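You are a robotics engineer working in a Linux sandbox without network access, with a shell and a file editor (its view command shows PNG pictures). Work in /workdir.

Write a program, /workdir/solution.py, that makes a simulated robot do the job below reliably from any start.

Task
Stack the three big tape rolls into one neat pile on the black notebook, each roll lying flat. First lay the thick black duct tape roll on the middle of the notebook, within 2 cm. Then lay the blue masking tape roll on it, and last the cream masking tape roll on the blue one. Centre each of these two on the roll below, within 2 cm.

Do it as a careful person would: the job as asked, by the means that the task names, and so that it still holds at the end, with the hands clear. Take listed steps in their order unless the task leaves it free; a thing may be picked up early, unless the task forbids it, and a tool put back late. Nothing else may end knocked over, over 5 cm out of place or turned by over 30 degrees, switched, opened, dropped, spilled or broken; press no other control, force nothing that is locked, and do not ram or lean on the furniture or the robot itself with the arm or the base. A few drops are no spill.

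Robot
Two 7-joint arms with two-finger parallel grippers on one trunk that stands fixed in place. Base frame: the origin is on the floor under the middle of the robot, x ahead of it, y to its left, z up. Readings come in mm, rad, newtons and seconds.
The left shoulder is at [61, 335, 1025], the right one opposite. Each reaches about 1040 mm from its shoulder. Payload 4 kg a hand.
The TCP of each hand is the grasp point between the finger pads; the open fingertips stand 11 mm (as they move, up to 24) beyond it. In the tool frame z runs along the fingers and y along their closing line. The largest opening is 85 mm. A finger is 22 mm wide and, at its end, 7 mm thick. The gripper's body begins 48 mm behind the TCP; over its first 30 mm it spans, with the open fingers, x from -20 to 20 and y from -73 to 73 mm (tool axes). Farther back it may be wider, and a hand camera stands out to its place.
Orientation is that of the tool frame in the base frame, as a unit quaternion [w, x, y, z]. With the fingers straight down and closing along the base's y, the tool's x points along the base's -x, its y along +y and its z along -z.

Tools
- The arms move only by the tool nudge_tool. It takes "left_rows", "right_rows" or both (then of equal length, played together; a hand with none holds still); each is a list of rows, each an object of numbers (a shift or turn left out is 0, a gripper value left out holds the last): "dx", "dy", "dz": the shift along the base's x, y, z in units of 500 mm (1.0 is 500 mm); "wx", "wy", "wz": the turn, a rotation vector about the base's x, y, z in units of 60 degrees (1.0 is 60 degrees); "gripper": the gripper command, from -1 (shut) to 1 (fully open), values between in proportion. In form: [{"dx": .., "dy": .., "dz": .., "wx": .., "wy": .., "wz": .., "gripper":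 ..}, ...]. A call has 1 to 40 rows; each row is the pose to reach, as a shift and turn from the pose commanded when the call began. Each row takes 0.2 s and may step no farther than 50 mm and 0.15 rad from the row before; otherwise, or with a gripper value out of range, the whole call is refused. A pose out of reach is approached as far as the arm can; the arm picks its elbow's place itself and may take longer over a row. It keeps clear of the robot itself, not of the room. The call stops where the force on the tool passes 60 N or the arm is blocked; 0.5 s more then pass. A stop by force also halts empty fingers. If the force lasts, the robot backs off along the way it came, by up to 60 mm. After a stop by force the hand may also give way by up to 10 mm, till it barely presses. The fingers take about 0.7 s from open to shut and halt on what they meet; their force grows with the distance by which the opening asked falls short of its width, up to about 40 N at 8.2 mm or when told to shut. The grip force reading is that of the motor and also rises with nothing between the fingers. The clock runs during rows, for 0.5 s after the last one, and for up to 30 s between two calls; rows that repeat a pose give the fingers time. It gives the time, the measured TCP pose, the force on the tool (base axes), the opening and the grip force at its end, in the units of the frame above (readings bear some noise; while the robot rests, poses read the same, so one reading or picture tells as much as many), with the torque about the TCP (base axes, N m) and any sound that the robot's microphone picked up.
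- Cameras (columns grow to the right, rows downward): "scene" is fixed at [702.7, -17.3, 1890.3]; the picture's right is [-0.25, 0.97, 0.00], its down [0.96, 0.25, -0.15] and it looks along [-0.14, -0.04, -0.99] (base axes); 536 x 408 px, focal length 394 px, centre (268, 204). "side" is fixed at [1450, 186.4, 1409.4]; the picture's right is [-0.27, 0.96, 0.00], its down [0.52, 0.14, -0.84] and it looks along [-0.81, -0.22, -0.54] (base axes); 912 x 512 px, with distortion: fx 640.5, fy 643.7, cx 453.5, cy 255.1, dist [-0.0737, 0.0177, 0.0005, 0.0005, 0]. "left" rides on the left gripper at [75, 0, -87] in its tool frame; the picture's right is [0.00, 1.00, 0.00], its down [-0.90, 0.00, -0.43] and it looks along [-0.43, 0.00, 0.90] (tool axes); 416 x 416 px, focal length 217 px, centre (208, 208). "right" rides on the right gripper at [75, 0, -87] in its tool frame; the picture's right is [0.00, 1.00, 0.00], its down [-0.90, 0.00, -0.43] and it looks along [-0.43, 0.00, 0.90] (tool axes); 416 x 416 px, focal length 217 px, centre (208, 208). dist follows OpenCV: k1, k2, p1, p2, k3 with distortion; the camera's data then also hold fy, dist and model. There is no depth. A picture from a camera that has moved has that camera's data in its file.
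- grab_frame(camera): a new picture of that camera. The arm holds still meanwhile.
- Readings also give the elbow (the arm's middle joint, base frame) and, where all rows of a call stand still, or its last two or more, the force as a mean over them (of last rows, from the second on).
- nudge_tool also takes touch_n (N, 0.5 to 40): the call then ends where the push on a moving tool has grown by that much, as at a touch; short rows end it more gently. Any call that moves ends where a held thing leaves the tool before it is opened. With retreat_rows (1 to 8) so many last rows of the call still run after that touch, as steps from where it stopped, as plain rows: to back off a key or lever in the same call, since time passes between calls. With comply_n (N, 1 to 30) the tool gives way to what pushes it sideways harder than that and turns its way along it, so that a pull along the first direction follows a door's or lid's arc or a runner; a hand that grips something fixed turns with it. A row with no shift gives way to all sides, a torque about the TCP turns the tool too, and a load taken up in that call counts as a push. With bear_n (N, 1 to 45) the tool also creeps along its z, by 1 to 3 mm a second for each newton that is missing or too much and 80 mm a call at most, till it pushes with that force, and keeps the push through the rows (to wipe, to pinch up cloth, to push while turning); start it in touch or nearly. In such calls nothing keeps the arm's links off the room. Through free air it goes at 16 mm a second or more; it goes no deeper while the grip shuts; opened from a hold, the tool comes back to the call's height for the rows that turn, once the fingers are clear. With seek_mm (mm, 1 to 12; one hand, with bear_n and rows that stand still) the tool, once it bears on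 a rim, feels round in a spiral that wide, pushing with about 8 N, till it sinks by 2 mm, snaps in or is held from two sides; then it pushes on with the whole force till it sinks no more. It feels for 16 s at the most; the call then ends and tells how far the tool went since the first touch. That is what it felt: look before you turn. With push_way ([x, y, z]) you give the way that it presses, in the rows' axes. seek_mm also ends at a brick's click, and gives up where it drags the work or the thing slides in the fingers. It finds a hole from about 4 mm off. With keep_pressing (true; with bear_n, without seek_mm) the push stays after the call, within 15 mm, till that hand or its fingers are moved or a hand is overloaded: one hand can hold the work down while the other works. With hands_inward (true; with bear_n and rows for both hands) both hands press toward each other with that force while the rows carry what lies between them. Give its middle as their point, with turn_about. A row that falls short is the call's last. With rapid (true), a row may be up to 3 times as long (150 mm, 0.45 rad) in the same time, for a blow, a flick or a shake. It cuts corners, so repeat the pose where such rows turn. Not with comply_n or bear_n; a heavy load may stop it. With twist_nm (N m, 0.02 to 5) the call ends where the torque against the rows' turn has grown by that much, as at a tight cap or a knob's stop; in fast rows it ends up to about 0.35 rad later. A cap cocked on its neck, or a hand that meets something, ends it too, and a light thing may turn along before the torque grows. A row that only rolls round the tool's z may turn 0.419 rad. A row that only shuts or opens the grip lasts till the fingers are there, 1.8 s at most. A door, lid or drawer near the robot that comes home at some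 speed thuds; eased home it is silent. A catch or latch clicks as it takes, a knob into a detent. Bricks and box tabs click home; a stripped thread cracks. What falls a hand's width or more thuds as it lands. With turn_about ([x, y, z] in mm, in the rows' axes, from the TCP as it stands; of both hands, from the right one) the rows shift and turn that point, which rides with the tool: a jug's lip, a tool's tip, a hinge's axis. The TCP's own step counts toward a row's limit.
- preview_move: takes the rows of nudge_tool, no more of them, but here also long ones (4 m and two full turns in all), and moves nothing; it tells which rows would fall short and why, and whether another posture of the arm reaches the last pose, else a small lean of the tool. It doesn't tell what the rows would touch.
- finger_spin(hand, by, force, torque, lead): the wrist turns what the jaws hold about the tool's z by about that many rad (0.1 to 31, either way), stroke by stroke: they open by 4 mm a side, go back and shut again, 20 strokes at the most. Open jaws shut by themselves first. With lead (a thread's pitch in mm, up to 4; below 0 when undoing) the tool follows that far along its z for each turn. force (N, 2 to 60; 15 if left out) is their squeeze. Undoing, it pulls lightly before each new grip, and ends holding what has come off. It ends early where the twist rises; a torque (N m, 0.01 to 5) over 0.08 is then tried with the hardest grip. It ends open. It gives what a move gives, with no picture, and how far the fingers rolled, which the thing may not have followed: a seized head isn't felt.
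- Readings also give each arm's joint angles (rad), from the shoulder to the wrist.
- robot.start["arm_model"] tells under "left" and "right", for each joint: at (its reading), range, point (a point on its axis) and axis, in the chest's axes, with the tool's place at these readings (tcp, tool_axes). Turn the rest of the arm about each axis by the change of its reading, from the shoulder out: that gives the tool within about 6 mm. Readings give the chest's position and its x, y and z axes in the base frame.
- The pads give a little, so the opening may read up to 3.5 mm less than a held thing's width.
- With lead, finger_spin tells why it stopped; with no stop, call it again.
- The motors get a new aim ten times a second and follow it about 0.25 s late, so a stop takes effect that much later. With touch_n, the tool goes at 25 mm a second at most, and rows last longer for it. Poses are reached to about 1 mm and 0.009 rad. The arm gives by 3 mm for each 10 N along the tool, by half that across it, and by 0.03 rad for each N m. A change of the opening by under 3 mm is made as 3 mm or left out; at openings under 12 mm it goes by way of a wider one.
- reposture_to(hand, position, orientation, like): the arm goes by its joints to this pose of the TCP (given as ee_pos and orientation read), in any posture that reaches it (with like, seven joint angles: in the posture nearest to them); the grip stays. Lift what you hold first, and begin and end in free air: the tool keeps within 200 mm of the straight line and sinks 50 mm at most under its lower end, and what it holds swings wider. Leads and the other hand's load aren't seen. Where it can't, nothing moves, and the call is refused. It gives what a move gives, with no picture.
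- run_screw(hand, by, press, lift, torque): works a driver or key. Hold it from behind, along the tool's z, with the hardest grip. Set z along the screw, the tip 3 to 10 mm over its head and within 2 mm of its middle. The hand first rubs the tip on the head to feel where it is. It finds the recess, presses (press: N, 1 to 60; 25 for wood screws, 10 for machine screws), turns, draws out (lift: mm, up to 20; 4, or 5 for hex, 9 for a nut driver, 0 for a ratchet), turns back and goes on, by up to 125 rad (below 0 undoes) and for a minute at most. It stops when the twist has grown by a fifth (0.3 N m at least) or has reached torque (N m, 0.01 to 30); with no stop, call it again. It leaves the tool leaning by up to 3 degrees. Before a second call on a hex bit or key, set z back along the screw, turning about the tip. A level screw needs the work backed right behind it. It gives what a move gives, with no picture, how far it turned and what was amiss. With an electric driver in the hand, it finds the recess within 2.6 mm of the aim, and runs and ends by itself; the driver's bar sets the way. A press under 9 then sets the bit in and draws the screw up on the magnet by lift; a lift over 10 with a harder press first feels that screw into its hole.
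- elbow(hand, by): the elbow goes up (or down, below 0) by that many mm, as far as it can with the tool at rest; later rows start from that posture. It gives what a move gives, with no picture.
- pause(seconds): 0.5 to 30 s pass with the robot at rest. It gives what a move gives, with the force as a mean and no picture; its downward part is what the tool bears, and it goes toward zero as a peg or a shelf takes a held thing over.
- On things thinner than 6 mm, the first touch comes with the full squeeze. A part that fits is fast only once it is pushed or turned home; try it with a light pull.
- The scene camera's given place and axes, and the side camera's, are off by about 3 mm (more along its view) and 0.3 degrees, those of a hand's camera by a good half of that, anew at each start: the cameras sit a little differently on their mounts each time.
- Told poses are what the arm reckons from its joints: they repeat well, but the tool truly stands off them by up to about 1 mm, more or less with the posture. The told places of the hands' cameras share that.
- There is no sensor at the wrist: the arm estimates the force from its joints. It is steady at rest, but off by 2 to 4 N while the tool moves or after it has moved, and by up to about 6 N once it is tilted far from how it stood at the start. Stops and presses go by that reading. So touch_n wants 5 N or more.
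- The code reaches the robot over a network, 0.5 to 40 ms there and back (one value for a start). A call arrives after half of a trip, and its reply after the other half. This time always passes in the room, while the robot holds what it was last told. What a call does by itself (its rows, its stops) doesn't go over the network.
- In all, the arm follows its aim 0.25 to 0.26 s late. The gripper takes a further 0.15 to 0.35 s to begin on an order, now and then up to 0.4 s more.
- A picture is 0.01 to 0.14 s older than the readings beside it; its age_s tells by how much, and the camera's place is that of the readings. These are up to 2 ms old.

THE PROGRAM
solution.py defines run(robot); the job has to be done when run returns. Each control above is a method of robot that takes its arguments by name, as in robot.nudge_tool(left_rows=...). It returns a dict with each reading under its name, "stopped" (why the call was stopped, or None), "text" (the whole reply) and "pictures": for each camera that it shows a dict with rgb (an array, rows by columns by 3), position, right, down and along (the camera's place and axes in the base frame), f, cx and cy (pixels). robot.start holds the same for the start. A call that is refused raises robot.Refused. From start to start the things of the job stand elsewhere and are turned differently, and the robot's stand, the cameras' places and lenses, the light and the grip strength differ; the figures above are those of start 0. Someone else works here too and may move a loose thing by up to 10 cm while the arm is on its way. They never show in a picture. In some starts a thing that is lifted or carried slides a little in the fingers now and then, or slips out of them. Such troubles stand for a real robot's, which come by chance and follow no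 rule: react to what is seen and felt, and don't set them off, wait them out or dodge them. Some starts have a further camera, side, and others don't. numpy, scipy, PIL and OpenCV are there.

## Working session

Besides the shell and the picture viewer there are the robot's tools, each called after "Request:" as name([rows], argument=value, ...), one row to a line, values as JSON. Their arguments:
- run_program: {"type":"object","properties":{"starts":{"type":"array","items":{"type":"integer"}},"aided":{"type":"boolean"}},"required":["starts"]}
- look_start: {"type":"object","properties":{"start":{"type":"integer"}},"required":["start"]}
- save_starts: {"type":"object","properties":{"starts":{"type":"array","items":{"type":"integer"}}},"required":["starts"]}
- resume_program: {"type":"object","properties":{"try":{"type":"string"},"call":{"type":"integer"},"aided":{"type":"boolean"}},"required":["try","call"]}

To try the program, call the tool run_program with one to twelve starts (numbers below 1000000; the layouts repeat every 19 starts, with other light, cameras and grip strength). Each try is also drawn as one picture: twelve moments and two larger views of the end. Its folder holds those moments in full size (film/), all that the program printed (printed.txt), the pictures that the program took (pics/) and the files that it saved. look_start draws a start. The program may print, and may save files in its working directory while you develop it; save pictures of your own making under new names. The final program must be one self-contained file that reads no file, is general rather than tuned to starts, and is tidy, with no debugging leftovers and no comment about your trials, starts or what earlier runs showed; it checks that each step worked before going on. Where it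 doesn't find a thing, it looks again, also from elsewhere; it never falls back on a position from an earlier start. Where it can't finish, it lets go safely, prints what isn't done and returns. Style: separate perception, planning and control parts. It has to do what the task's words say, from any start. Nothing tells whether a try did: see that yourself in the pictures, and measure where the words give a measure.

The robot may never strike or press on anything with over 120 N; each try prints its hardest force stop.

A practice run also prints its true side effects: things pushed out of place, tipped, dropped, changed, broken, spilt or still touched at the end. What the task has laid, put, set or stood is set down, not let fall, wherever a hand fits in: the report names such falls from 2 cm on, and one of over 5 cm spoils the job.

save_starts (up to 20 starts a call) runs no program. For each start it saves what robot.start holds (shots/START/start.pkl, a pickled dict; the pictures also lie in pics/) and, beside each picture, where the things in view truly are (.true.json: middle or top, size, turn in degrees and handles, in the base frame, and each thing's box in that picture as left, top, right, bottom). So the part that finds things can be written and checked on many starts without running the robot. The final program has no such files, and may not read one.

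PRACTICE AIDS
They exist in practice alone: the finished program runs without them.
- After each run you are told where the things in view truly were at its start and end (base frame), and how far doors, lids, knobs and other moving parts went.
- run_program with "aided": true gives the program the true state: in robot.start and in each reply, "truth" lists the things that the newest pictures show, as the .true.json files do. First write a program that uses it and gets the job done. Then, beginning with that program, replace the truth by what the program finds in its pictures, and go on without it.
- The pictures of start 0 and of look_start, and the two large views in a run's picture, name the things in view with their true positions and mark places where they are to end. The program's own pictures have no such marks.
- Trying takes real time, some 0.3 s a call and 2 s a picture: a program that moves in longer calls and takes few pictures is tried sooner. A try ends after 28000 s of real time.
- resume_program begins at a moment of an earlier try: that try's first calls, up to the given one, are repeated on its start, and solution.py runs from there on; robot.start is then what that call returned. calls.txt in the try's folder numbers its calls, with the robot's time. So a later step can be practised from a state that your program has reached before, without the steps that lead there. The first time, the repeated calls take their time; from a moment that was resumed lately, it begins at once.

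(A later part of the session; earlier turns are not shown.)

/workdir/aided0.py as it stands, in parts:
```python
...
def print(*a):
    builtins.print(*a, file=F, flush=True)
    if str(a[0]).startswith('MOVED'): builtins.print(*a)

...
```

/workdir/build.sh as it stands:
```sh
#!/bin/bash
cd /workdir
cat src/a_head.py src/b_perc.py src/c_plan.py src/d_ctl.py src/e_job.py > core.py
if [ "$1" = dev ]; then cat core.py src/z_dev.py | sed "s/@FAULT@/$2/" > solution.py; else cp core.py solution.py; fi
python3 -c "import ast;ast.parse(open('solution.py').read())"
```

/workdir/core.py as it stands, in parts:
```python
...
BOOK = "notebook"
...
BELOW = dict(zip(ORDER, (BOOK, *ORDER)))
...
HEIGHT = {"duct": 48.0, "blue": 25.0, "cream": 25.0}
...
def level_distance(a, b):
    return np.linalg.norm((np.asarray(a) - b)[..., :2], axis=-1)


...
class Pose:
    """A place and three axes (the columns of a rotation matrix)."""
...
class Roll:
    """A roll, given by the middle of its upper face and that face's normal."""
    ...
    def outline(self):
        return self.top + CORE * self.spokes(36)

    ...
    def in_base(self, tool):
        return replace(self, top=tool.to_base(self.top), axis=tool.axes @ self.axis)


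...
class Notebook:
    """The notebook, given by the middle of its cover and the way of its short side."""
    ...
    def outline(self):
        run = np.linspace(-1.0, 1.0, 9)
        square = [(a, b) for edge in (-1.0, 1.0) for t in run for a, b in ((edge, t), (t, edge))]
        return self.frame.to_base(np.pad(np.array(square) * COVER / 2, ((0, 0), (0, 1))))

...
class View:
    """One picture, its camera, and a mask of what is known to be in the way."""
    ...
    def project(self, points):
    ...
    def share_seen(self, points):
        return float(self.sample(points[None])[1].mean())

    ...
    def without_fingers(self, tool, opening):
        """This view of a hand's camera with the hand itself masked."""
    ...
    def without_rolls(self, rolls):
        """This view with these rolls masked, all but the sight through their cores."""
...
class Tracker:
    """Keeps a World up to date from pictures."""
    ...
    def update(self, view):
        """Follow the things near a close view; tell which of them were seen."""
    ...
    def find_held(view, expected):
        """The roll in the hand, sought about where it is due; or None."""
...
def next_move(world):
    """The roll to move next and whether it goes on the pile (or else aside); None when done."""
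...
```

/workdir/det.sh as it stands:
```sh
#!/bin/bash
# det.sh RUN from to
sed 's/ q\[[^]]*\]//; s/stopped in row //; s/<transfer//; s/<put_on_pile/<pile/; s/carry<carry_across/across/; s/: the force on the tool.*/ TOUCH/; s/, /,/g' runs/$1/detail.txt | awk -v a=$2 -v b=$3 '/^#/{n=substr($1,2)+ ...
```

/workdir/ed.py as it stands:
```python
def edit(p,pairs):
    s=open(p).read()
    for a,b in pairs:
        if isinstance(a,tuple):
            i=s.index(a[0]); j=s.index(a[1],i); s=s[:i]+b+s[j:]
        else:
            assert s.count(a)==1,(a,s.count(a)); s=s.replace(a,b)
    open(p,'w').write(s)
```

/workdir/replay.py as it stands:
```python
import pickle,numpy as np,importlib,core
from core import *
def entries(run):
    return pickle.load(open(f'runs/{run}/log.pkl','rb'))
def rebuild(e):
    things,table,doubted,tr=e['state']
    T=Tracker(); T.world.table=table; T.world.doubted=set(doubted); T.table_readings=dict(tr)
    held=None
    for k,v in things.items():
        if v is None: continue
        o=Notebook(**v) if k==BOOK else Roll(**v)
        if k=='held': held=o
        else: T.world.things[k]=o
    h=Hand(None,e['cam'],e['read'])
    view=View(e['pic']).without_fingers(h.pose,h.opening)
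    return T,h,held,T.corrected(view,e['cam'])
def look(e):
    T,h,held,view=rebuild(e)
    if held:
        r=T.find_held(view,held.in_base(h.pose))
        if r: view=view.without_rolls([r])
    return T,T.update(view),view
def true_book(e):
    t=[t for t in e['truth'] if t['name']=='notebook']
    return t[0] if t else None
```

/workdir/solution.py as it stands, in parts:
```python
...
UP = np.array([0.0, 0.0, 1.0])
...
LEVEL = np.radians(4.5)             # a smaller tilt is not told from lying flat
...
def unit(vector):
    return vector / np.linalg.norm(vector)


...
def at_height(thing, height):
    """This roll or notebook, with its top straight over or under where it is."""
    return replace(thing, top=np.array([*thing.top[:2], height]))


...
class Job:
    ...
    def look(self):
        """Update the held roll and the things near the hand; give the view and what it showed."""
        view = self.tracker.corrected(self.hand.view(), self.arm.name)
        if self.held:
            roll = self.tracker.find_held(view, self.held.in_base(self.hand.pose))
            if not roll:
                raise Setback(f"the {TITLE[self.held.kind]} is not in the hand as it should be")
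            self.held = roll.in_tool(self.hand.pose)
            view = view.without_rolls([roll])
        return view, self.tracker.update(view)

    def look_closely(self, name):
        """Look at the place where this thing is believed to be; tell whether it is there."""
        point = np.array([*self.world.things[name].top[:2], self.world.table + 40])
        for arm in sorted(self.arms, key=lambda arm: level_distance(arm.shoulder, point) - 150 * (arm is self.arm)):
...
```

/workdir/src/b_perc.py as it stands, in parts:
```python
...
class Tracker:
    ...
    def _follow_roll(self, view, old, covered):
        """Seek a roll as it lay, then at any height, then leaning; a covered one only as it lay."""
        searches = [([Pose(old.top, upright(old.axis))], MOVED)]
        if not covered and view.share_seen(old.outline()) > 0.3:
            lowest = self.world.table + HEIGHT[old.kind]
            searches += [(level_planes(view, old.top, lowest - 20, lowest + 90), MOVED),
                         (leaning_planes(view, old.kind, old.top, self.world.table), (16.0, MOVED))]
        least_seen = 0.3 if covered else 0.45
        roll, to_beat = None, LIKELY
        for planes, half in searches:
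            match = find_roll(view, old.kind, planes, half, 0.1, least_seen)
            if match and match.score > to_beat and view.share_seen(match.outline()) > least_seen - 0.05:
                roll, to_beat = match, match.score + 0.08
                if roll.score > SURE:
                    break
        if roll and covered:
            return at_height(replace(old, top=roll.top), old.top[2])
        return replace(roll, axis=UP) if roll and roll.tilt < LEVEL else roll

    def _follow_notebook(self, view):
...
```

Request:
run_program(starts=[1900,1901,1902,1903,1904,1905,1906,1907,1908,1909])

```text
start 1900: the program ran to its end; ended at 135 s after 80 calls; force stops 0; side effects: none; picture: runs/015_start1900/film.png
truly, at the start (base frame, mm): duct tape middle [684.0, -498.0, 734.0], turned -47.0 degrees; notebook middle [759.0, -156.0, 716.0], turned -158.0 degrees; masking tape middle [623.0, 146.0, 722.0], turned -105.0 degrees; masking tape middle [670.0, 395.0, 722.0], turned -61.0 degrees
truly, at the end (base frame, mm): duct tape middle [756.0, -157.0, 747.0], turned -3.0 degrees; notebook middle [759.0, -156.0, 716.0], turned -158.0 degrees; masking tape middle [757.0, -159.0, 783.0], turned -148.0 degrees; masking tape middle [757.0, -159.0, 808.0], turned -67.0 degrees; duster middle [372.0, 518.0, 621.0], its own corners [[241.0, 635.0, 621.0], [253.0, 396.0, 622.0], [495.0, 406.0, 621.0], [483.0, 645.0, 623.0]], 100% lying open
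truly, parts that move: test button slides from 0 (shut) to 2 (open) mm: -0 at the start, -0 to -0 on the way, -0 at the end; low c piano key turns from 0 (shut) to 4 (open) degrees: -0 at the start, -0 to -0 on the way, -0 at the end; low d piano key turns from 0 (shut) to 4 (open) degrees: -0 at the start, -0 to -0 on the way, -0 at the end; low c sharp piano key turns from 0 (shut) to 4 (open) degrees: -0 at the start, -0 to -0 on the way, -0 at the end; low e piano key turns from 0 (shut) to 4 (open) degrees: -0 at the start, -0 to -0 on the way, -0 at the end; low d sharp piano key turns from 0 (shut) to 4 (open) degrees: -0 at the start, -0 to -0 on the way, -0 at the end; low f piano key turns from 0 (shut) to 4 (open) degrees: -0 at the start, -0 to -0 on the way, -0 at the end; low g piano key turns from 0 (shut) to 4 (open) degrees: -0 at the start, -0 to -0 on the way, -0 at the end
Trying again: the duct tape lies otherwise than planned.
The three rolls are piled on the notebook.

start 1901: the program ran to its end; ended at 122 s after 72 calls; force stops 0; side effects: none; picture: runs/015_start1901/film.png
truly, at the start (base frame, mm): duct tape middle [590.0, -304.0, 734.0], turned 103.0 degrees; notebook middle [702.0, -48.0, 716.0], turned -116.0 degrees; masking tape middle [577.0, 169.0, 722.0], turned 28.0 degrees; masking tape middle [697.0, 328.0, 722.0], turned -84.0 degrees; felt cleaning block middle [860.0, -255.0, 726.0], turned -78.0 degrees
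truly, at the end (base frame, mm): duct tape middle [701.0, -50.0, 747.0], turned 121.0 degrees; notebook middle [702.0, -48.0, 716.0], turned -116.0 degrees; masking tape middle [701.0, -51.0, 783.0], turned 5.0 degrees; masking tape middle [701.0, -51.0, 808.0], turned -127.0 degrees; duster middle [322.0, 618.0, 621.0], its own corners [[191.0, 735.0, 621.0], [203.0, 496.0, 622.0], [445.0, 506.0, 621.0], [433.0, 745.0, 623.0]], 100% lying open
truly, parts that move: test button slides from 0 (shut) to 2 (open) mm: -0 at the start, -0 to -0 on the way, -0 at the end; ctrl key slides from 0 (shut) to 2 (open) mm: -0 at the start, -0 to -0 on the way, -0 at the end; shift key slides from 0 (shut) to 2 (open) mm: -0 at the start, -0 to -0 on the way, -0 at the end; caps key slides from 0 (shut) to 2 (open) mm: -0 at the start, -0 to -0 on the way, -0 at the end
The three rolls are piled on the notebook.

start 1902: the program ran to its end; ended at 127 s after 72 calls; force stops 0; side effects: none; picture: runs/015_start1902/film.png
truly, at the start (base frame, mm): duct tape middle [741.0, -444.0, 734.0], turned 14.0 degrees; notebook middle [599.0, -175.0, 716.0], turned 93.0 degrees; masking tape middle [622.0, 134.0, 722.0], turned -23.0 degrees; masking tape middle [747.0, 280.0, 722.0], turned 0.0 degrees; felt cleaning block middle [796.0, -250.0, 726.0], turned -78.0 degrees; test button middle [818.0, -115.0, 746.0], slid to -0.0 (shut 0.0, open 2.0); cord tester middle [836.0, -115.0, 726.0], turned -90.0 degrees; plain spare plug middle [862.0, 151.0, 714.0], turned -87.0 degrees; plain spare plug middle [879.0, 8.0, 714.0], turned -82.0 degrees
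truly, at the end (base frame, mm): duct tape middle [598.0, -174.0, 747.0], turned 63.0 degrees; notebook middle [599.0, -175.0, 716.0], turned 93.0 degrees; masking tape middle [598.0, -175.0, 783.0], turned -56.0 degrees; masking tape middle [598.0, -175.0, 808.0], turned -50.0 degrees; duster middle [322.0, 568.0, 621.0], its own corners [[191.0, 685.0, 621.0], [203.0, 446.0, 622.0], [445.0, 456.0, 621.0], [433.0, 695.0, 623.0]], 100% lying open
truly, parts that move: test button slides from 0 (shut) to 2 (open) mm: -0 at the start, -0 to -0 on the way, -0 at the end; low c piano key turns from 0 (shut) to 4 (open) degrees: -0 at the start, -0 to -0 on the way, -0 at the end; low d piano key turns from 0 (shut) to 4 (open) degrees: -0 at the start, -0 to -0 on the way, -0 at the end; ctrl key slides from 0 (shut) to 2 (open) mm: -0 at the start, -0 to -0 on the way, -0 at the end; low c sharp piano key turns from 0 (shut) to 4 (open) degrees: -0 at the start, -0 to -0 on the way, -0 at the end; fn key slides from 0 (shut) to 2 (open) mm: -0 at the start, -0 to -0 on the way, -0 at the end; low d sharp piano key turns from 0 (shut) to 4 (open) degrees: -0 at the start, -0 to -0 on the way, -0 at the end; shift key slides from 0 (shut) to 2 (open) mm: -0 at the start, -0 to -0 on the way, -0 at the end
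The three rolls are piled on the notebook.

start 1903: the program ran to its end; ended at 121 s after 72 calls; force stops 0; side effects: none; picture: runs/015_start1903/film.png
truly, at the start (base frame, mm): duct tape middle [833.0, -471.0, 734.0], turned 164.0 degrees; notebook middle [692.0, -92.0, 716.0], turned 35.0 degrees; masking tape middle [640.0, 152.0, 722.0], turned 67.0 degrees; masking tape middle [762.0, 432.0, 722.0], turned -97.0 degrees; plain spare plug middle [911.0, 101.0, 714.0], turned -87.0 degrees
truly, at the end (base frame, mm): duct tape middle [694.0, -90.0, 747.0], turned -151.0 degrees; notebook middle [692.0, -92.0, 716.0], turned 35.0 degrees; masking tape middle [694.0, -91.0, 783.0], turned 40.0 degrees; masking tape middle [695.0, -91.0, 808.0], turned -151.0 degrees; duster middle [372.0, 518.0, 621.0], its own corners [[241.0, 635.0, 621.0], [253.0, 396.0, 622.0], [495.0, 406.0, 621.0], [483.0, 645.0, 623.0]], 100% lying open
truly, parts that move: test button slides from 0 (shut) to 2 (open) mm: -0 at the start, -0 to -0 on the way, -0 at the end; ctrl key slides from 0 (shut) to 2 (open) mm: -0 at the start, -0 to -0 on the way, -0 at the end; low c piano key turns from 0 (shut) to 4 (open) degrees: -0 at the start, -0 to -0 on the way, -0 at the end; fn key slides from 0 (shut) to 2 (open) mm: -0 at the start, -0 to -0 on the way, -0 at the end; shift key slides from 0 (shut) to 2 (open) mm: -0 at the start, -0 to -0 on the way, -0 at the end; low c sharp piano key turns from 0 (shut) to 4 (open) degrees: -0 at the start, -0 to -0 on the way, -0 at the end; low d piano key turns from 0 (shut) to 4 (open) degrees: -0 at the start, -0 to -0 on the way, -0 at the end; caps key slides from 0 (shut) to 2 (open) mm: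 -0 at the start, -0 to -0 on the way, -0 at the end
The three rolls are piled on the notebook.

start 1904: the program ran to its end; ended at 124 s after 73 calls; force stops 0; side effects: none; picture: runs/015_start1904/film.png
truly, at the start (base frame, mm): duct tape middle [688.0, -330.0, 734.0], turned -96.0 degrees; notebook middle [773.0, 97.0, 716.0], turned -91.0 degrees; masking tape middle [648.0, 330.0, 722.0], turned -76.0 degrees; masking tape middle [736.0, 519.0, 722.0], turned -17.0 degrees
truly, at the end (base frame, mm): duct tape middle [773.0, 94.0, 747.0], turned -64.0 degrees; notebook middle [773.0, 97.0, 716.0], turned -91.0 degrees; masking tape middle [774.0, 94.0, 783.0], turned -95.0 degrees; masking tape middle [773.0, 95.0, 808.0], turned -50.0 degrees; duster middle [372.0, 618.0, 621.0], its own corners [[241.0, 735.0, 621.0], [253.0, 496.0, 622.0], [495.0, 506.0, 621.0], [483.0, 745.0, 623.0]], 100% lying open
truly, parts that move: test button slides from 0 (shut) to 2 (open) mm: -0 at the start, -0 to -0 on the way, -0 at the end; low c piano key turns from 0 (shut) to 4 (open) degrees: -0 at the start, -0 to -0 on the way, -0 at the end; low d piano key turns from 0 (shut) to 4 (open) degrees: -0 at the start, -0 to -0 on the way, -0 at the end; ctrl key slides from 0 (shut) to 2 (open) mm: -0 at the start, -0 to -0 on the way, -0 at the end; low c sharp piano key turns from 0 (shut) to 4 (open) degrees: -0 at the start, -0 to -0 on the way, -0 at the end; fn key slides from 0 (shut) to 2 (open) mm: -0 at the start, -0 to -0 on the way, -0 at the end; shift key slides from 0 (shut) to 2 (open) mm: -0 at the start, -0 to -0 on the way, -0 at the end; alt key slides from 0 (shut) to 2 (open) mm: -0 at the start, -0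 to -0 on the way, -0 at the end
The three rolls are piled on the notebook.

start 1905: the program ran to its end; ended at 137 s after 78 calls; force stops 0; side effects: none; picture: runs/015_start1905/film.png
truly, at the start (base frame, mm): duct tape middle [796.0, -395.0, 734.0], turned 86.0 degrees; notebook middle [732.0, -31.0, 716.0], turned -149.0 degrees; masking tape middle [647.0, 170.0, 722.0], turned -90.0 degrees; masking tape middle [664.0, 519.0, 722.0], turned 139.0 degrees
truly, at the end (base frame, mm): duct tape middle [730.0, -30.0, 747.0], turned 127.0 degrees; notebook middle [732.0, -31.0, 716.0], turned -149.0 degrees; masking tape middle [729.0, -30.0, 783.0], turned -103.0 degrees; masking tape middle [729.0, -30.0, 808.0], turned 93.0 degrees; duster middle [372.0, 568.0, 621.0], its own corners [[241.0, 685.0, 621.0], [253.0, 446.0, 622.0], [495.0, 456.0, 621.0], [483.0, 695.0, 623.0]], 100% lying open
truly, parts that move: test button slides from 0 (shut) to 2 (open) mm: -0 at the start, -0 to -0 on the way, -0 at the end; ctrl key slides from 0 (shut) to 2 (open) mm: -0 at the start, -0 to -0 on the way, -0 at the end; low c piano key turns from 0 (shut) to 4 (open) degrees: -0 at the start, -0 to -0 on the way, -0 at the end; fn key slides from 0 (shut) to 2 (open) mm: -0 at the start, -0 to -0 on the way, -0 at the end; low d piano key turns from 0 (shut) to 4 (open) degrees: -0 at the start, -0 to -0 on the way, -0 at the end; shift key slides from 0 (shut) to 2 (open) mm: -0 at the start, -0 to -0 on the way, -0 at the end; low c sharp piano key turns from 0 (shut) to 4 (open) degrees: -0 at the start, -0 to -0 on the way, -0 at the end; alt key slides from 0 (shut) to 2 (open) mm: -0 at the start, -0 to -0 on the way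, -0 at the end
Trying again: the things on the table have changed.
Trying again: the things on the table have changed.
The three rolls are piled on the notebook.

start 1906: the program ran to its end; ended at 129 s after 73 calls; force stops 0; side effects: none; picture: runs/015_start1906/film.png
truly, at the start (base frame, mm): duct tape middle [797.0, -394.0, 734.0], turned 45.0 degrees; notebook middle [711.0, 40.0, 716.0], turned -136.0 degrees; masking tape middle [689.0, 265.0, 722.0], turned -41.0 degrees; masking tape middle [713.0, 493.0, 722.0], turned -167.0 degrees
truly, at the end (base frame, mm): duct tape middle [711.0, 37.0, 747.0], turned 90.0 degrees; notebook middle [711.0, 40.0, 716.0], turned -136.0 degrees; masking tape middle [710.0, 36.0, 783.0], turned -81.0 degrees; masking tape middle [710.0, 37.0, 808.0], turned 147.0 degrees; duster middle [422.0, 618.0, 621.0], its own corners [[291.0, 735.0, 621.0], [303.0, 496.0, 622.0], [545.0, 506.0, 621.0], [533.0, 745.0, 623.0]], 100% lying open
truly, parts that move: test button slides from 0 (shut) to 2 (open) mm: -0 at the start, -0 to -0 on the way, -0 at the end; low c piano key turns from 0 (shut) to 4 (open) degrees: -0 at the start, -0 to -0 on the way, -0 at the end; low d piano key turns from 0 (shut) to 4 (open) degrees: -0 at the start, -0 to -0 on the way, -0 at the end; low c sharp piano key turns from 0 (shut) to 4 (open) degrees: -0 at the start, -0 to -0 on the way, -0 at the end; ctrl key slides from 0 (shut) to 2 (open) mm: -0 at the start, -0 to -0 on the way, -0 at the end; low e piano key turns from 0 (shut) to 4 (open) degrees: -0 at the start, -0 to -0 on the way, -0 at the end; low d sharp piano key turns from 0 (shut) to 4 (open) degrees: -0 at the start, -0 to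 -0 on the way, -0 at the end; fn key slides from 0 (shut) to 2 (open) mm: -0 at the start, -0 to -0 on the way, -0 at the end
The three rolls are piled on the notebook.

start 1907: the program ran to its end; ended at 122 s after 72 calls; force stops 0; side effects: none; picture: runs/015_start1907/film.png
truly, at the start (base frame, mm): duct tape middle [638.0, -423.0, 734.0], turned -123.0 degrees; notebook middle [749.0, -36.0, 716.0], turned -175.0 degrees; masking tape middle [650.0, 305.0, 722.0], turned 6.0 degrees; masking tape middle [726.0, 519.0, 722.0], turned -61.0 degrees; plain spare plug middle [907.0, 223.0, 714.0], turned -96.0 degrees; marker pen middle [910.0, 430.0, 719.0], turned -20.0 degrees; duster middle [372.0, 518.0, 621.0], its own corners [[241.0, 635.0, 621.0], [253.0, 396.0, 622.0], [495.0, 406.0, 621.0], [483.0, 645.0, 623.0]], 100% lying open; banded spare plug middle [949.0, 284.0, 714.0], turned -78.0 degrees
truly, at the end (base frame, mm): duct tape middle [745.0, -35.0, 747.0], turned -90.0 degrees; notebook middle [749.0, -36.0, 716.0], turned -175.0 degrees; masking tape middle [746.0, -35.0, 783.0], turned -40.0 degrees; masking tape middle [746.0, -36.0, 808.0], turned -114.0 degrees; duster middle [372.0, 518.0, 621.0], its own corners [[241.0, 635.0, 621.0], [253.0, 396.0, 622.0], [495.0, 406.0, 621.0], [483.0, 645.0, 623.0]], 100% lying open
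truly, parts that move: test button slides from 0 (shut) to 2 (open) mm: -0 at the start, -0 to -0 on the way, -0 at the end; low c piano key turns from 0 (shut) to 4 (open) degrees: -0 at the start, -0 to -0 on the way, -0 at the end; ctrl key slides from 0 (shut) to 2 (open) mm: -0 at the start, -0 to -0 on the way, -0 at the end; low d piano key turns from 0 (shut) to 4 (open) degrees: -0 at the start, -0 to -0 on the way, -0 at the end; fn key slides from 0 (shut) to 2 (open) mm: -0 at the start, -0 to -0 on the way, -0 at the end; shift key slides from 0 (shut) to 2 (open) mm: -0 at the start, -0 to -0 on the way, -0 at the end; alt key slides from 0 (shut) to 2 (open) mm: -0 at the start, -0 to -0 on the way, -0 at the end; letter y key slides from 0 (shut) to 2 (open) mm: -0 at the start, -0 to -0 on the way, -0 at the end
The three rolls are piled on the notebook.

start 1908: the program ran to its end; ended at 116 s after 73 calls; force stops 0; side effects: none; picture: runs/015_start1908/film.png
truly, at the start (base frame, mm): duct tape middle [605.0, -552.0, 734.0], turned -16.0 degrees; notebook middle [658.0, -191.0, 716.0], turned 178.0 degrees; masking tape middle [589.0, 103.0, 722.0], turned 98.0 degrees; masking tape middle [756.0, 208.0, 722.0], turned -84.0 degrees; felt cleaning block middle [785.0, -300.0, 726.0], turned -78.0 degrees
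truly, at the end (base frame, mm): duct tape middle [656.0, -190.0, 747.0], turned 20.0 degrees; notebook middle [658.0, -191.0, 716.0], turned 178.0 degrees; masking tape middle [655.0, -191.0, 783.0], turned 95.0 degrees; masking tape middle [655.0, -191.0, 808.0], turned -104.0 degrees; duster middle [322.0, 518.0, 621.0], its own corners [[191.0, 635.0, 621.0], [203.0, 396.0, 622.0], [445.0, 406.0, 621.0], [433.0, 645.0, 623.0]], 100% lying open
truly, parts that move: test button slides from 0 (shut) to 2 (open) mm: -0 at the start, -0 to -0 on the way, -0 at the end; low c piano key turns from 0 (shut) to 4 (open) degrees: -0 at the start, -0 to -0 on the way, -0 at the end; low d piano key turns from 0 (shut) to 4 (open) degrees: -0 at the start, -0 to -0 on the way, -0 at the end; low c sharp piano key turns from 0 (shut) to 4 (open) degrees: -0 at the start, -0 to -0 on the way, -0 at the end; low e piano key turns from 0 (shut) to 4 (open) degrees: -0 at the start, -0 to -0 on the way, -0 at the end; low d sharp piano key turns from 0 (shut) to 4 (open) degrees: -0 at the start, -0 to -0 on the way, -0 at the end; low f piano key turns from 0 (shut) to 4 (open) degrees: -0 at the start, -0 to -0 on the way, -0 at the end; ctrl key slides from 0 (shut) to 2 (open) mm: -0 at the start, -0 to -0 on the way, -0 at the end
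The three rolls are piled on the notebook.

start 1909: the program ran to its end; ended at 132 s after 73 calls; force stops 0; side effects: none; picture: runs/015_start1909/film.png
truly, at the start (base frame, mm): duct tape middle [596.0, -565.0, 734.0], turned -48.0 degrees; notebook middle [643.0, -97.0, 716.0], turned 177.0 degrees; masking tape middle [606.0, 118.0, 722.0], turned 171.0 degrees; masking tape middle [636.0, 455.0, 722.0], turned 143.0 degrees; felt cleaning block middle [808.0, -300.0, 726.0], turned -78.0 degrees; test button middle [830.0, -165.0, 746.0], slid to -0.0 (shut 0.0, open 2.0); cord tester middle [848.0, -165.0, 726.0], turned -90.0 degrees
truly, at the end (base frame, mm): duct tape middle [640.0, -98.0, 747.0], turned -4.0 degrees; notebook middle [643.0, -97.0, 716.0], turned 177.0 degrees; masking tape middle [640.0, -97.0, 783.0], turned 169.0 degrees; masking tape middle [639.0, -98.0, 808.0], turned 88.0 degrees; duster middle [322.0, 518.0, 621.0], its own corners [[191.0, 635.0, 621.0], [203.0, 396.0, 622.0], [445.0, 406.0, 621.0], [433.0, 645.0, 623.0]], 100% lying open
truly, parts that move: test button slides from 0 (shut) to 2 (open) mm: -0 at the start, -0 to -0 on the way, -0 at the end; low c piano key turns from 0 (shut) to 4 (open) degrees: -0 at the start, -0 to -0 on the way, -0 at the end; low d piano key turns from 0 (shut) to 4 (open) degrees: -0 at the start, -0 to -0 on the way, -0 at the end; low c sharp piano key turns from 0 (shut) to 4 (open) degrees: -0 at the start, -0 to -0 on the way, -0 at the end; low e piano key turns from 0 (shut) to 4 (open) degrees: -0 at the start, -0 to -0 on the way, -0 at the end; low d sharp piano key turns from 0 (shut) to 4 (open) degrees: -0 at the start, -0 to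 -0 on the way, -0 at the end; low f piano key turns from 0 (shut) to 4 (open) degrees: -0 at the start, -0 to -0 on the way, -0 at the end; low g piano key turns from 0 (shut) to 4 (open) degrees: -0 at the start, -0 to -0 on the way, -0 at the end
The three rolls are piled on the notebook.
```

View /workdir/runs/015_start1905/film.png

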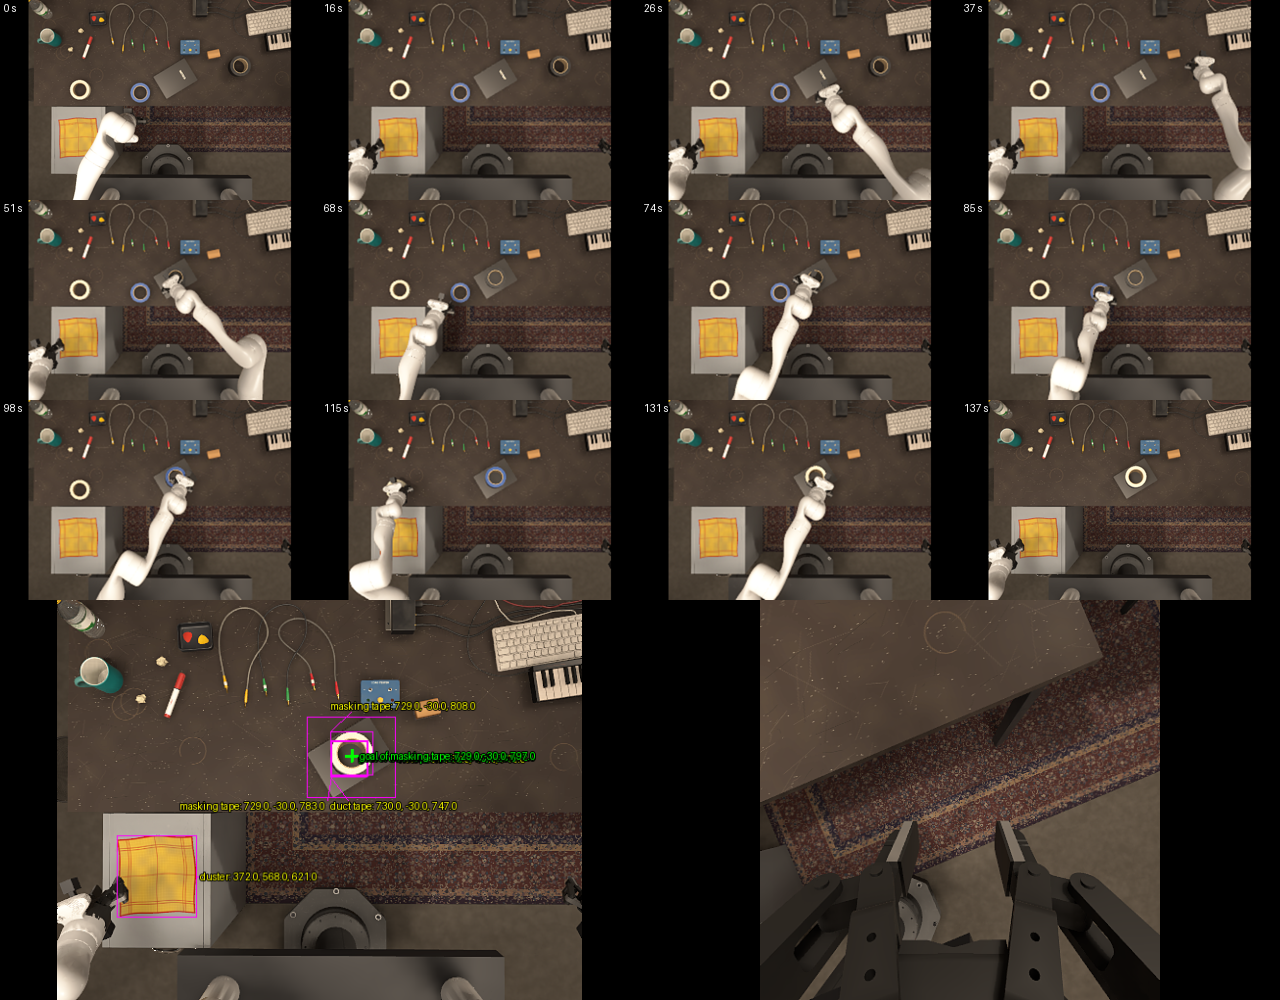

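```bash
cd /workdir; cut -c1-110 runs/015_start1905/calls.txt | head -80; ls runs/015_start1905/pics | head -70 | tr '\n' ' '
```

```text
1 4.0 s nudge_tool
2 8.0 s nudge_tool
3 9.7 s nudge_tool
4 12.8 s nudge_tool
5 16.2 s nudge_tool
6 17.9 s nudge_tool
7 17.9 s grab_frame
8 25.7 s nudge_tool
9 25.7 s grab_frame
10 29.9 s nudge_tool
11 30.0 s grab_frame
12 30.0 s grab_frame
13 31.2 s nudge_tool
14 31.2 s grab_frame
15 34.0 s nudge_tool
16 35.7 s nudge_tool
17 36.6 s nudge_tool
18 36.6 s grab_frame
19 40.4 s nudge_tool
20 41.3 s nudge_tool
21 41.3 s grab_frame
22 44.0 s nudge_tool
23 44.9 s nudge_tool
24 44.9 s grab_frame
25 50.6 s nudge_tool
26 50.7 s grab_frame
27 53.0 s nudge_tool
28 54.1 s nudge_tool
29 55.4 s nudge_tool
30 55.4 s grab_frame
31 62.4 s nudge_tool
32 65.3 s nudge_tool
33 65.3 s grab_frame
34 68.5 s grab_frame
35 70.2 s pause
36 74.0 s nudge_tool
37 74.1 s grab_frame
38 75.8 s pause
39 79.6 s nudge_tool
40 79.6 s grab_frame
41 81.9 s nudge_tool
42 82.0 s grab_frame
43 85.1 s nudge_tool
44 86.8 s nudge_tool
45 88.0 s nudge_tool
46 88.0 s grab_frame
47 90.2 s nudge_tool
48 91.1 s nudge_tool
49 91.1 s grab_frame
50 94.1 s nudge_tool
51 94.1 s grab_frame
52 97.8 s nudge_tool
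53 97.9 s grab_frame
54 100.4 s nudge_tool
55 101.5 s nudge_tool
56 102.7 s nudge_tool
57 102.7 s grab_frame
58 108.1 s nudge_tool
59 108.2 s grab_frame
60 109.5 s nudge_tool
61 109.5 s grab_frame
62 111.9 s nudge_tool
63 113.6 s nudge_tool
64 114.8 s nudge_tool
65 114.8 s grab_frame
66 119.3 s nudge_tool
67 120.4 s nudge_tool
68 120.4 s grab_frame
69 123.0 s nudge_tool
70 123.1 s grab_frame
71 126.9 s nudge_tool
72 126.9 s grab_frame
73 129.5 s nudge_tool
74 130.6 s nudge_tool
75 131.9 s nudge_tool
76 131.9 s grab_frame
77 136.7 s nudge_tool
78 136.8 s grab_frame
000_left.json 000_left.png 000_right.json 000_right.png 000_scene.json 000_scene.png 000_side.json 000_side.png 009_scene.json 009_scene.png 012_right.json 012_right.png 014_right.json 014_right.png 015_right.json 015_right.png 018_right.json 018_right.png 023_right.json 023_right.png 026_right.json 026_right.png 030_right.json 030_right.png 033_right.json 033_right.png 037_right.json 037_right.png 041_left.json 041_left.png 042_left.json 042_left.png 047_left.json 047_left.png 051_left.json 051_left.png 053_left.json 053_left.png 058_left.json 058_left.png 062_left.json 062_left.png 064_left.json 064_left.png 067_left.json 067_left.png 071_left.json 071_left.png 074_left.json 074_left.png 076_left.json 076_left.png 081_left.json 081_left.png 084_left.json 084_left.png 087_left.json 087_left.png 089_left.json 089_left.png 094_left.json 094_left.png 096_scene.json 096_scene.png 
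```

```bash
cd /workdir; ./build.sh dev
```

```text
(no output)
```

Request:
run_program(starts=[1905], aided=true)

```text
start 1905: the program ran to its end; ended at 133 s after 82 calls; force stops 0; side effects: none; picture: runs/016_start1905/film.png
truly, at the start (base frame, mm): duct tape middle [796.0, -395.0, 734.0], turned 86.0 degrees; notebook middle [732.0, -31.0, 716.0], turned -149.0 degrees; masking tape middle [647.0, 170.0, 722.0], turned -90.0 degrees; masking tape middle [664.0, 519.0, 722.0], turned 139.0 degrees
truly, at the end (base frame, mm): duct tape middle [729.0, -31.0, 747.0], turned 126.0 degrees; notebook middle [732.0, -31.0, 716.0], turned -149.0 degrees; masking tape middle [729.0, -31.0, 783.0], turned -114.0 degrees; masking tape middle [729.0, -31.0, 808.0], turned 83.0 degrees; duster middle [372.0, 568.0, 621.0], its own corners [[241.0, 685.0, 621.0], [253.0, 446.0, 622.0], [495.0, 456.0, 621.0], [483.0, 695.0, 623.0]], 100% lying open
truly, parts that move: test button slides from 0 (shut) to 2 (open) mm: -0 at the start, -0 to -0 on the way, -0 at the end; ctrl key slides from 0 (shut) to 2 (open) mm: -0 at the start, -0 to -0 on the way, -0 at the end; low c piano key turns from 0 (shut) to 4 (open) degrees: -0 at the start, -0 to -0 on the way, -0 at the end; fn key slides from 0 (shut) to 2 (open) mm: -0 at the start, -0 to -0 on the way, -0 at the end; low d piano key turns from 0 (shut) to 4 (open) degrees: -0 at the start, -0 to -0 on the way, -0 at the end; shift key slides from 0 (shut) to 2 (open) mm: -0 at the start, -0 to -0 on the way, -0 at the end; low c sharp piano key turns from 0 (shut) to 4 (open) degrees: -0 at the start, -0 to -0 on the way, -0 at the end; alt key slides from 0 (shut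) to 2 (open) mm: -0 at the start, -0 to -0 on the way, -0 at the end
Trying again: the cream masking tape lies otherwise than planned.
Trying again: the cream masking tape lies otherwise than planned.
The three rolls are piled on the notebook.
```

```bash
cd /workdir; ./build.sh; ./det.sh 016_start1905 24 46 | sed 's/T:note[^ ]* //'
```

```text
#24 pic right T:duct[729,-31,759]t1 T:mask[647,170,722]t0 T:mask[664,519,722]t0
      HELD[727,-28,785]t1s0.95 tool[5.5,43.7,-3.8]  table 710.3
#25 50.2 r n15 lay<pile p[701,6,768] F[-0.8,0.7,1.5] w22.4 12 (right hand) TOUCH
#26 pic right T:duct[730,-31,748]t1 T:mask[647,170,722]t0 T:mask[664,519,722]t0
      HELD[728,-28,773]t1s0.95 tool[5.7,43.8,-3.6]  table 710.3
#27 52.5 r n3 set_opening<let_go<lay<pile p[700,5,768] F[-1.2,0.9,1.8] w46.7 
#28 53.7 r n3 let_go<lay<pile p[683,-7,813] F[-1.8,-0.2,1.2] w46.7 
#29 54.9 r n3 let_go<lay<pile p[655,-26,885] F[0.6,-0.4,0.2] w46.7 
#30 pic right T:duct[729,-31,747]t0 T:mask[647,170,722]t0 T:mask[664,519,722]t0
      blue[646,172,739]t0s0.92 notebook[728,-28,723]s0.81 duct[728,-28,772]t0s0.98   table 710.3
#31 61.6 r n17 travel<rest<bring p[400,-541,1000] F[1.1,-0.1,1.1] w46.7 
#32 65.1 l n11 travel<bring<approach p[590,235,881] F[1.5,-1.1,-1.0] w47.1 
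#33 pic left T:duct[729,-31,747]t0 T:mask[647,170,722]t0 T:mask[664,519,722]t0
      blue[647,172,736]t0s0.98 duct[728,-29,771]t0s0.94   table 710.3
#34 pic left T:duct[729,-31,747]t0 T:mask[647,170,722]t0 T:mask[664,519,722]t0
      blue[647,172,735]t0s0.98 duct[728,-28,772]t0s0.94   table 710.6
#35 68.1 l n4 approach p[640,222,772] F[1.1,-0.6,-1.2] w47.1 
#36 pic left T:duct[729,-31,747]t0 T:mask[647,170,722]t0 T:mask[664,519,722]t0
      blue[647,172,735]t0s0.97   table 710.6
#37 71.9 l n9 pick p[654,217,741] F[2.2,0.0,-1.9] w47.1 
#38 73.6 l n3 set_opening<pick p[654,217,741] F[2.4,-0.3,-1.6] w18.2 
#39 74.6 l n2 carry<pick p[653,218,785] F[0.1,-1.0,-4.2] w18.2 
#40 pic left T:duct[729,-31,747]t0 T:mask[647,173,767]t0 T:mask[664,519,722]t0
      HELD[647,176,779]t1s0.96 tool[1.7,42.2,7.4]  table 710.6
#41 77.7 l n9 across<pile p[719,144,785] F[2.5,-1.0,-2.6] w18.2 
#42 78.6 l n2 across<pile p[719,144,819] F[2.0,-0.2,-3.2] w18.2 
#43 pic left T:duct[729,-31,747]t0 T:mask[688,110,800]t0 T:mask[664,519,722]t0
      duct[730,-29,769]t0s0.97 HELD[690,113,812]t1s0.96 tool[0.7,42.6,7.5]  table 710.6
#44 81.2 l n7 across<pile p[752,7,815] F[1.1,-0.8,-2.0] w18.2 
#45 pic left T:duct[729,-31,747]t0 T:mask[729,-31,797]t0 T:mask[664,519,722]t0
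      HELD[730,-28,809]t1s0.96 tool[1.3,42.2,7.5]  table 710.6
#46 84.8 l n14 lay<pile p[752,7,802] F[0.9,-1.0,0.5] w18.2 12 (left hand) TOUCH
```

```bash
cd /workdir; cat runs/015_start1905/pics/041_left.json; echo; cat > unaided.py <<'E'
from core import *
import json
from PIL import Image
CAM=Pose(np.array([75.,0,-87]),np.array([[0,1,0],[-.9,0,-.43],[-.43,0,.9]]).T)
def load(run,name,opening=47.):
    p=json.load(open(f'runs/{run}/pics/{name}.json')); p['rgb']=np.array(Image.open(f'runs/{run}/pics/{name}.png').convert('RGB'))
    v=View(p)
    if name.endswith(('left','right')):
        A=v.axes.T@np.linalg.inv(CAM.axes); u,_,w=np.linalg.svd(A); A=u@w
        v=v.without_fingers(Pose(v.eye-A@CAM.position,A),opening)
    return v
E
cat > /tmp/r.py <<'E'
import sys; sys.path.insert(0,'/workdir')
from unaided import *
run='015_start1905'
T=Tracker(); T.world.table=710.3
T.world.things={BOOK:Notebook(np.array([728.,-28,723.3]),np.radians(31),0.8),'duct':Roll('duct',np.array([728.,-28,772]),score=.98),'blue':Roll('blue',np.array([646.,172,736]),score=.9),'cream':Roll('cream',np.array([664.,519,735]),score=.9)}
ims=[]
for n in ('037_right','041_left','042_left','047_left','051_left'):
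    v=load(run,n); seen=T.update(v)
    print(n,{k:(np.round(t.top).tolist(),round(t.score,2),round(np.degrees(getattr(t,'tilt',0)))) for k,t in T.world.things.items() if k in seen},T.world.doubted,next_move(T.world))
    im=np.array(v.picture['rgb']).copy()
    for k,t in T.world.things.items():
        for p in v.project(t.outline()): cv2.circle(im,tuple(int(x) for x in p),1,(0,255,0) if k in seen else (255,0,0),-1)
    ims.append(im)
cv2.imwrite('pics/z.png',np.hstack(ims[1:4])[...,::-1])
E
python3 /tmp/r.py
```

```text
{"position": [620.5, 226.7, 991.4], "right": [-0.2586, -0.9659, -0.0055], "down": [-0.966, 0.2586, 0.0065], "along": [-0.0049, 0.007, -1.0], "f": 216.7, "cx": 208.0, "cy": 208.0, "age_s": 0.09}
037_right {'notebook': ([728.0, -28.0, 723.0], 0.8, 0), 'duct': ([728.0, -27.0, 771.0], 0.98, 0), 'blue': ([645.0, 173.0, 737.0], 0.92, 0)} set() ('blue', True)
041_left {'duct': ([736.0, -38.0, 758.0], 0.94, 0), 'blue': ([647.0, 173.0, 736.0], 0.98, 0)} set() ('duct', True)
042_left {'blue': ([647.0, 173.0, 736.0], 0.98, 0)} set() ('duct', True)
047_left {'notebook': ([728.0, -28.0, 723.0], 0.8, 0), 'duct': ([730.0, -28.0, 771.0], 0.98, 0)} set() ('blue', True)
051_left {'notebook': ([728.0, -28.0, 723.0], 0.8, 0), 'duct': ([729.0, -28.0, 769.0], 0.97, 0), 'blue': ([647.0, 173.0, 735.0], 0.98, 0)} set() ('blue', True)
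```

View /workdir/pics/z.png

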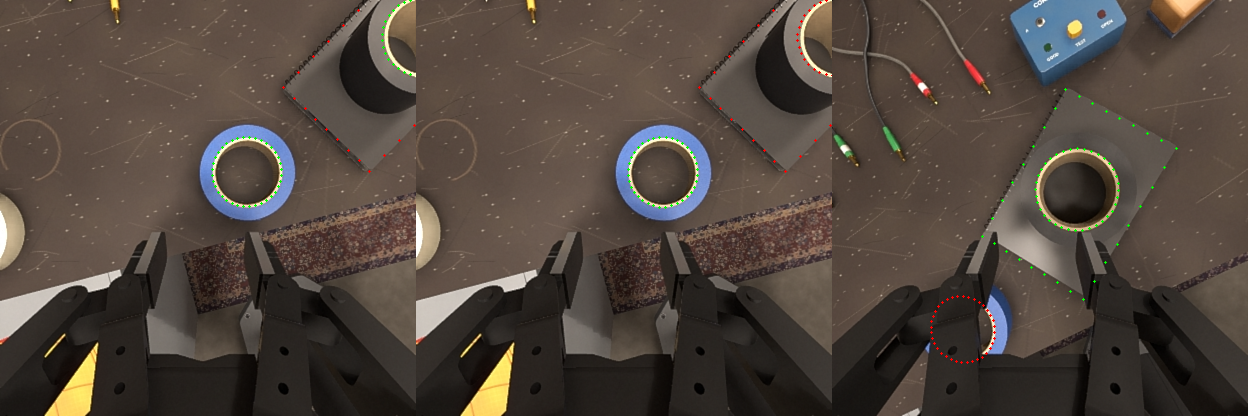

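```bash
cd /workdir; cat > t_share.py <<'E'
from replay import *
import glob,re
from multiprocessing import Pool
def one(run):
    out=[]
    det=open(f'runs/{run}/detail.txt').read().splitlines()
    for e in entries(run):
        if 'state' not in e: continue
        ms=[t for t in e['truth'] if t['name']=='masking tape']
        if len(ms)!=2: continue
        true=dict(zip(('blue','cream','duct'),ms+[t for t in e['truth'] if t['name']=='duct tape']))
        T,h,held,view=rebuild(e)
        if held:
            r=T.find_held(view,held.in_base(h.pose))
            if r: view=view.without_rolls([r])
        T._follow_notebook=lambda v:False
        rec=[]; orig=T._follow_roll
        def spy(v,old,covered):
            r=orig(v,old,covered)
            if r and not covered: rec.append((r,old,v.share_seen(r.outline())))
            return r
        T._follow_roll=spy; T.update(view)
        who=[det[i-1] for i,l in enumerate(det) if l.startswith(f"#{e['n']} pic")][0]
        for r,old,s in rec:
            t=true.get(r.kind)
            if not t or t['tilt']>2: continue
            tt=np.array(t['centre'],float)+[0,0,HEIGHT[r.kind]/2]
            out.append((s,level_distance(r.top,tt),r.top[2]-tt[2],np.degrees(r.tilt),np.linalg.norm(r.top-view.eye),bool(held and BELOW[held.kind]==r.kind),'approach' in who and next_move(T.world)==(r.kind,True)))
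    return out
runs=sorted(r.split('/')[1] for p in ('007','008','014','016') for r in glob.glob('runs/%s_*'%p))
with Pool(2) as P: A=np.array(sum(P.map(one,runs),[]),float)
np.save('share.npy',A)
for lo,hi in ((0,.5),(.5,.6),(.6,.7),(.7,.8),(.8,.9),(.9,1.01)):
    m=(A[:,0]>=lo)&(A[:,0]<hi)
    if m.any(): print(lo,hi,m.sum(),'below',int(A[m,5].sum()),'target',int(A[m,6].sum()),'xy',np.percentile(A[m,1],[50,90,100]).round(1),'z',np.percentile(abs(A[m,2]),[50,90,100]).round(1),'tilt',A[m,3].max().round(1))
E
time OMP_NUM_THREADS=1 python3 t_share.py
```

```text
0 0.5 17 below 1 target 1 xy [ 2.2  3.6 26.6] z [1.6 6.1 7.9] tilt 0.0
0.5 0.6 18 below 1 target 1 xy [1.6 2.8 2.8] z [0.5 2.  2.4] tilt 0.0
0.6 0.7 15 below 2 target 0 xy [2.3 2.7 4.8] z [2.  3.6 4.9] tilt 0.0
0.7 0.8 14 below 3 target 4 xy [1.4 2.6 4.3] z [1.6 3.9 4.9] tilt 0.0
0.8 0.9 115 below 16 target 92 xy [1.5 2.5 3.8] z [1.  2.9 5.8] tilt 0.0
0.9 1.01 350 below 33 target 119 xy [ 1.6  3.1 11. ] z [1.  2.7 6.1] tilt 0.0
real	0m44.707s
user	1m22.212s
sys	0m3.146s
```

```bash
cd /workdir; sed -e 's/            out.append((s,level/            if level_distance(r.top,tt)>4.5 or abs(r.top[2]-tt[2])>5.5: print(run,e["n"],r.kind,"share",round(s,2),"fit",np.round(r.top),"old",np.round(old.top),"true",tt,"off",np.linalg.norm(np.cross(old.top-r.top,unit(r.top-view.eye))).round(1),r.kind in e["state"][2],who[:70])\n&/' t_share.py > /tmp/t_share2.py; cp /tmp/t_share2.py t_share2.py; OMP_NUM_THREADS=1 python3 t_share2.py | head -20
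```

```text
007_start17 14 duct share 1.0 fit [ 716. -476.  757.] old [ 712. -437.  757.] true [ 715. -487.  758.] off 34.1 False #13 33.0 r n3 approach<transfer p[698, -388, 792] F[-0.5, -0.2, 0.2] w
007_start18 36 blue share 1.0 fit [661. 201. 735.] old [617. 170. 735.] true [666.  204.  735.5] off 54.2 False #35 68.4 l n4 approach<transfer p[611, 219, 771] F[-1.7, -0.4, 0.0] w4
007_start20 14 duct share 1.0 fit [ 614. -335.  759.] old [ 590. -304.  759.] true [ 616. -340.  758.] off 35.8 False #13 32.8 r n3 approach<transfer p[567, -258, 795] F[-1.4, -0.5, -0.8] 
008_start22 88 cream share 0.44 fit [713. 420. 733.] old [763. 432. 734.] true [687.  414.  734.5] off 47.1 False #87 135.2 l n4 approach<transfer p[738, 474, 768] F[2.4, -1.6, 1.2] w4
008_start24 68 duct share 0.42 fit [732. -34. 765.] old [729. -32. 771.] true [729. -32. 771.] off 2.9 False #67 108.3 l n11 travel<bring<approach p[592, 232, 879] F[-1.9, -0.7, 0
014_start32 14 duct share 0.92 fit [ 709. -379.  759.] old [ 675. -381.  758.] true [ 717. -376.  758.] off 34.3 False #13 31.5 r n3 approach<transfer p[658, -333, 794] F[0.2, -0.6, 2.1] w4
014_start33 33 blue share 1.0 fit [622. 220. 740.] old [621. 219. 739.] true [620.  220.  734.5] off 1.1 False #32 60.8 l n6 travel<bring<approach p[560, 276, 885] F[-0.6, 0.3, 0.4]
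014_start33 59 blue share 1.0 fit [653.  18. 802.] old [653.  19. 801.] true [652.   19.  795.5] off 0.5 True #58 96.7 l n3 let_go<lay<put_on_pile p[630, 91, 923] F[1.0, 0.9, -1.2]
014_start33 61 cream share 1.0 fit [723. 478. 741.] old [723. 478. 739.] true [721.  478.  734.5] off 0.1 False #60 101.3 l n12 travel<bring<approach p[644, 508, 884] F[-0.3, 0.8, 0.
014_start33 70 blue share 0.89 fit [653.  19. 801.] old [653.  18. 802.] true [652.   19.  795.5] off 0.7 False #69 113.5 l n3 carry<carry_across<put_on_pile p[691, 188, 846] F[0.4, 
014_start47 14 duct share 1.0 fit [ 632. -605.  761.] old [ 597. -566.  760.] true [ 636. -611.  758.] off 48.6 False #13 29.3 r n3 approach<transfer p[596, -514, 796] F[-0.1, 0.1, 1.3] w4
014_start47 40 blue share 0.44 fit [607. 117. 741.] old [607. 117. 738.] true [606.  118.  734.5] off 1.4 False #39 64.9 r n3 carry<carry_across<put_on_pile p[608, -102, 864] F[-0.1,
014_start48 30 duct share 1.0 fit [695. -26. 773.] old [694. -26. 773.] true [692. -29. 771.] off 1.4 True #29 52.6 r n3 let_go<lay<put_on_pile p[618, -14, 887] F[-0.5, 0.3, -1.
014_start48 30 blue share 0.61 fit [684. 280. 738.] old [679. 278. 741.] true [681.  276.  734.5] off 4.2 False #29 52.6 r n3 let_go<lay<put_on_pile p[618, -14, 887] F[-0.5, 0.3, -1.
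0 0.5 17 below 1 target 1 xy [ 2.2  3.6 26.6] z [1.6 6.1 7.9] tilt 0.0
0.5 0.6 18 below 1 target 1 xy [1.6 2.8 2.8] z [0.5 2.  2.4] tilt 0.0
0.6 0.7 15 below 2 target 0 xy [2.3 2.7 4.8] z [2.  3.6 4.9] tilt 0.0
0.7 0.8 14 below 3 target 4 xy [1.4 2.6 4.3] z [1.6 3.9 4.9] tilt 0.0
0.8 0.9 115 below 16 target 92 xy [1.5 2.5 3.8] z [1.  2.9 5.8] tilt 0.0
0.9 1.01 350 below 33 target 119 xy [ 1.6  3.1 11. ] z [1.  2.7 6.1] tilt 0.0
```

```bash
cd /workdir; cat > /tmp/e.py <<'E'
import sys; sys.path.insert(0,'/workdir')
from ed import edit
edit('src/b_perc.py',[('''        if roll and covered:
            return at_height(replace(old, top=roll.top), old.top[2])
        return replace(roll, axis=UP) if roll and roll.tilt < LEVEL else roll
''','''        if not roll:
            return None
        if covered:
            return at_height(replace(old, top=roll.top), old.top[2])
        in_line = np.linalg.norm(np.cross(old.top - roll.top, unit(roll.top - view.eye))) < 7
        if in_line and view.share_seen(roll.outline()) < 0.55 and old.kind not in self.world.doubted:
            return old      # a short arc tells a roll's direction, but hardly its distance
        return replace(roll, axis=UP) if roll.tilt < LEVEL else roll
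''')])
E
python3 /tmp/e.py; ./build.sh; python3 /tmp/r.py; md5sum solution.py; cp solution.py final_v2.py
```

```text
037_right {'notebook': ([728.0, -28.0, 723.0], 0.8, 0), 'duct': ([728.0, -27.0, 771.0], 0.98, 0), 'blue': ([645.0, 173.0, 737.0], 0.92, 0)} set() ('blue', True)
041_left {'duct': ([728.0, -27.0, 771.0], 0.98, 0), 'blue': ([647.0, 173.0, 736.0], 0.98, 0)} set() ('blue', True)
042_left {'duct': ([728.0, -27.0, 771.0], 0.98, 0), 'blue': ([647.0, 173.0, 736.0], 0.98, 0)} set() ('blue', True)
047_left {'notebook': ([728.0, -28.0, 723.0], 0.8, 0), 'duct': ([730.0, -28.0, 771.0], 0.98, 0)} set() ('blue', True)
051_left {'notebook': ([728.0, -28.0, 723.0], 0.8, 0), 'duct': ([729.0, -28.0, 769.0], 0.97, 0), 'blue': ([647.0, 173.0, 735.0], 0.98, 0)} set() ('blue', True)
53b1977aa8a98c0bb07e24f1b52d56e1  solution.py
```

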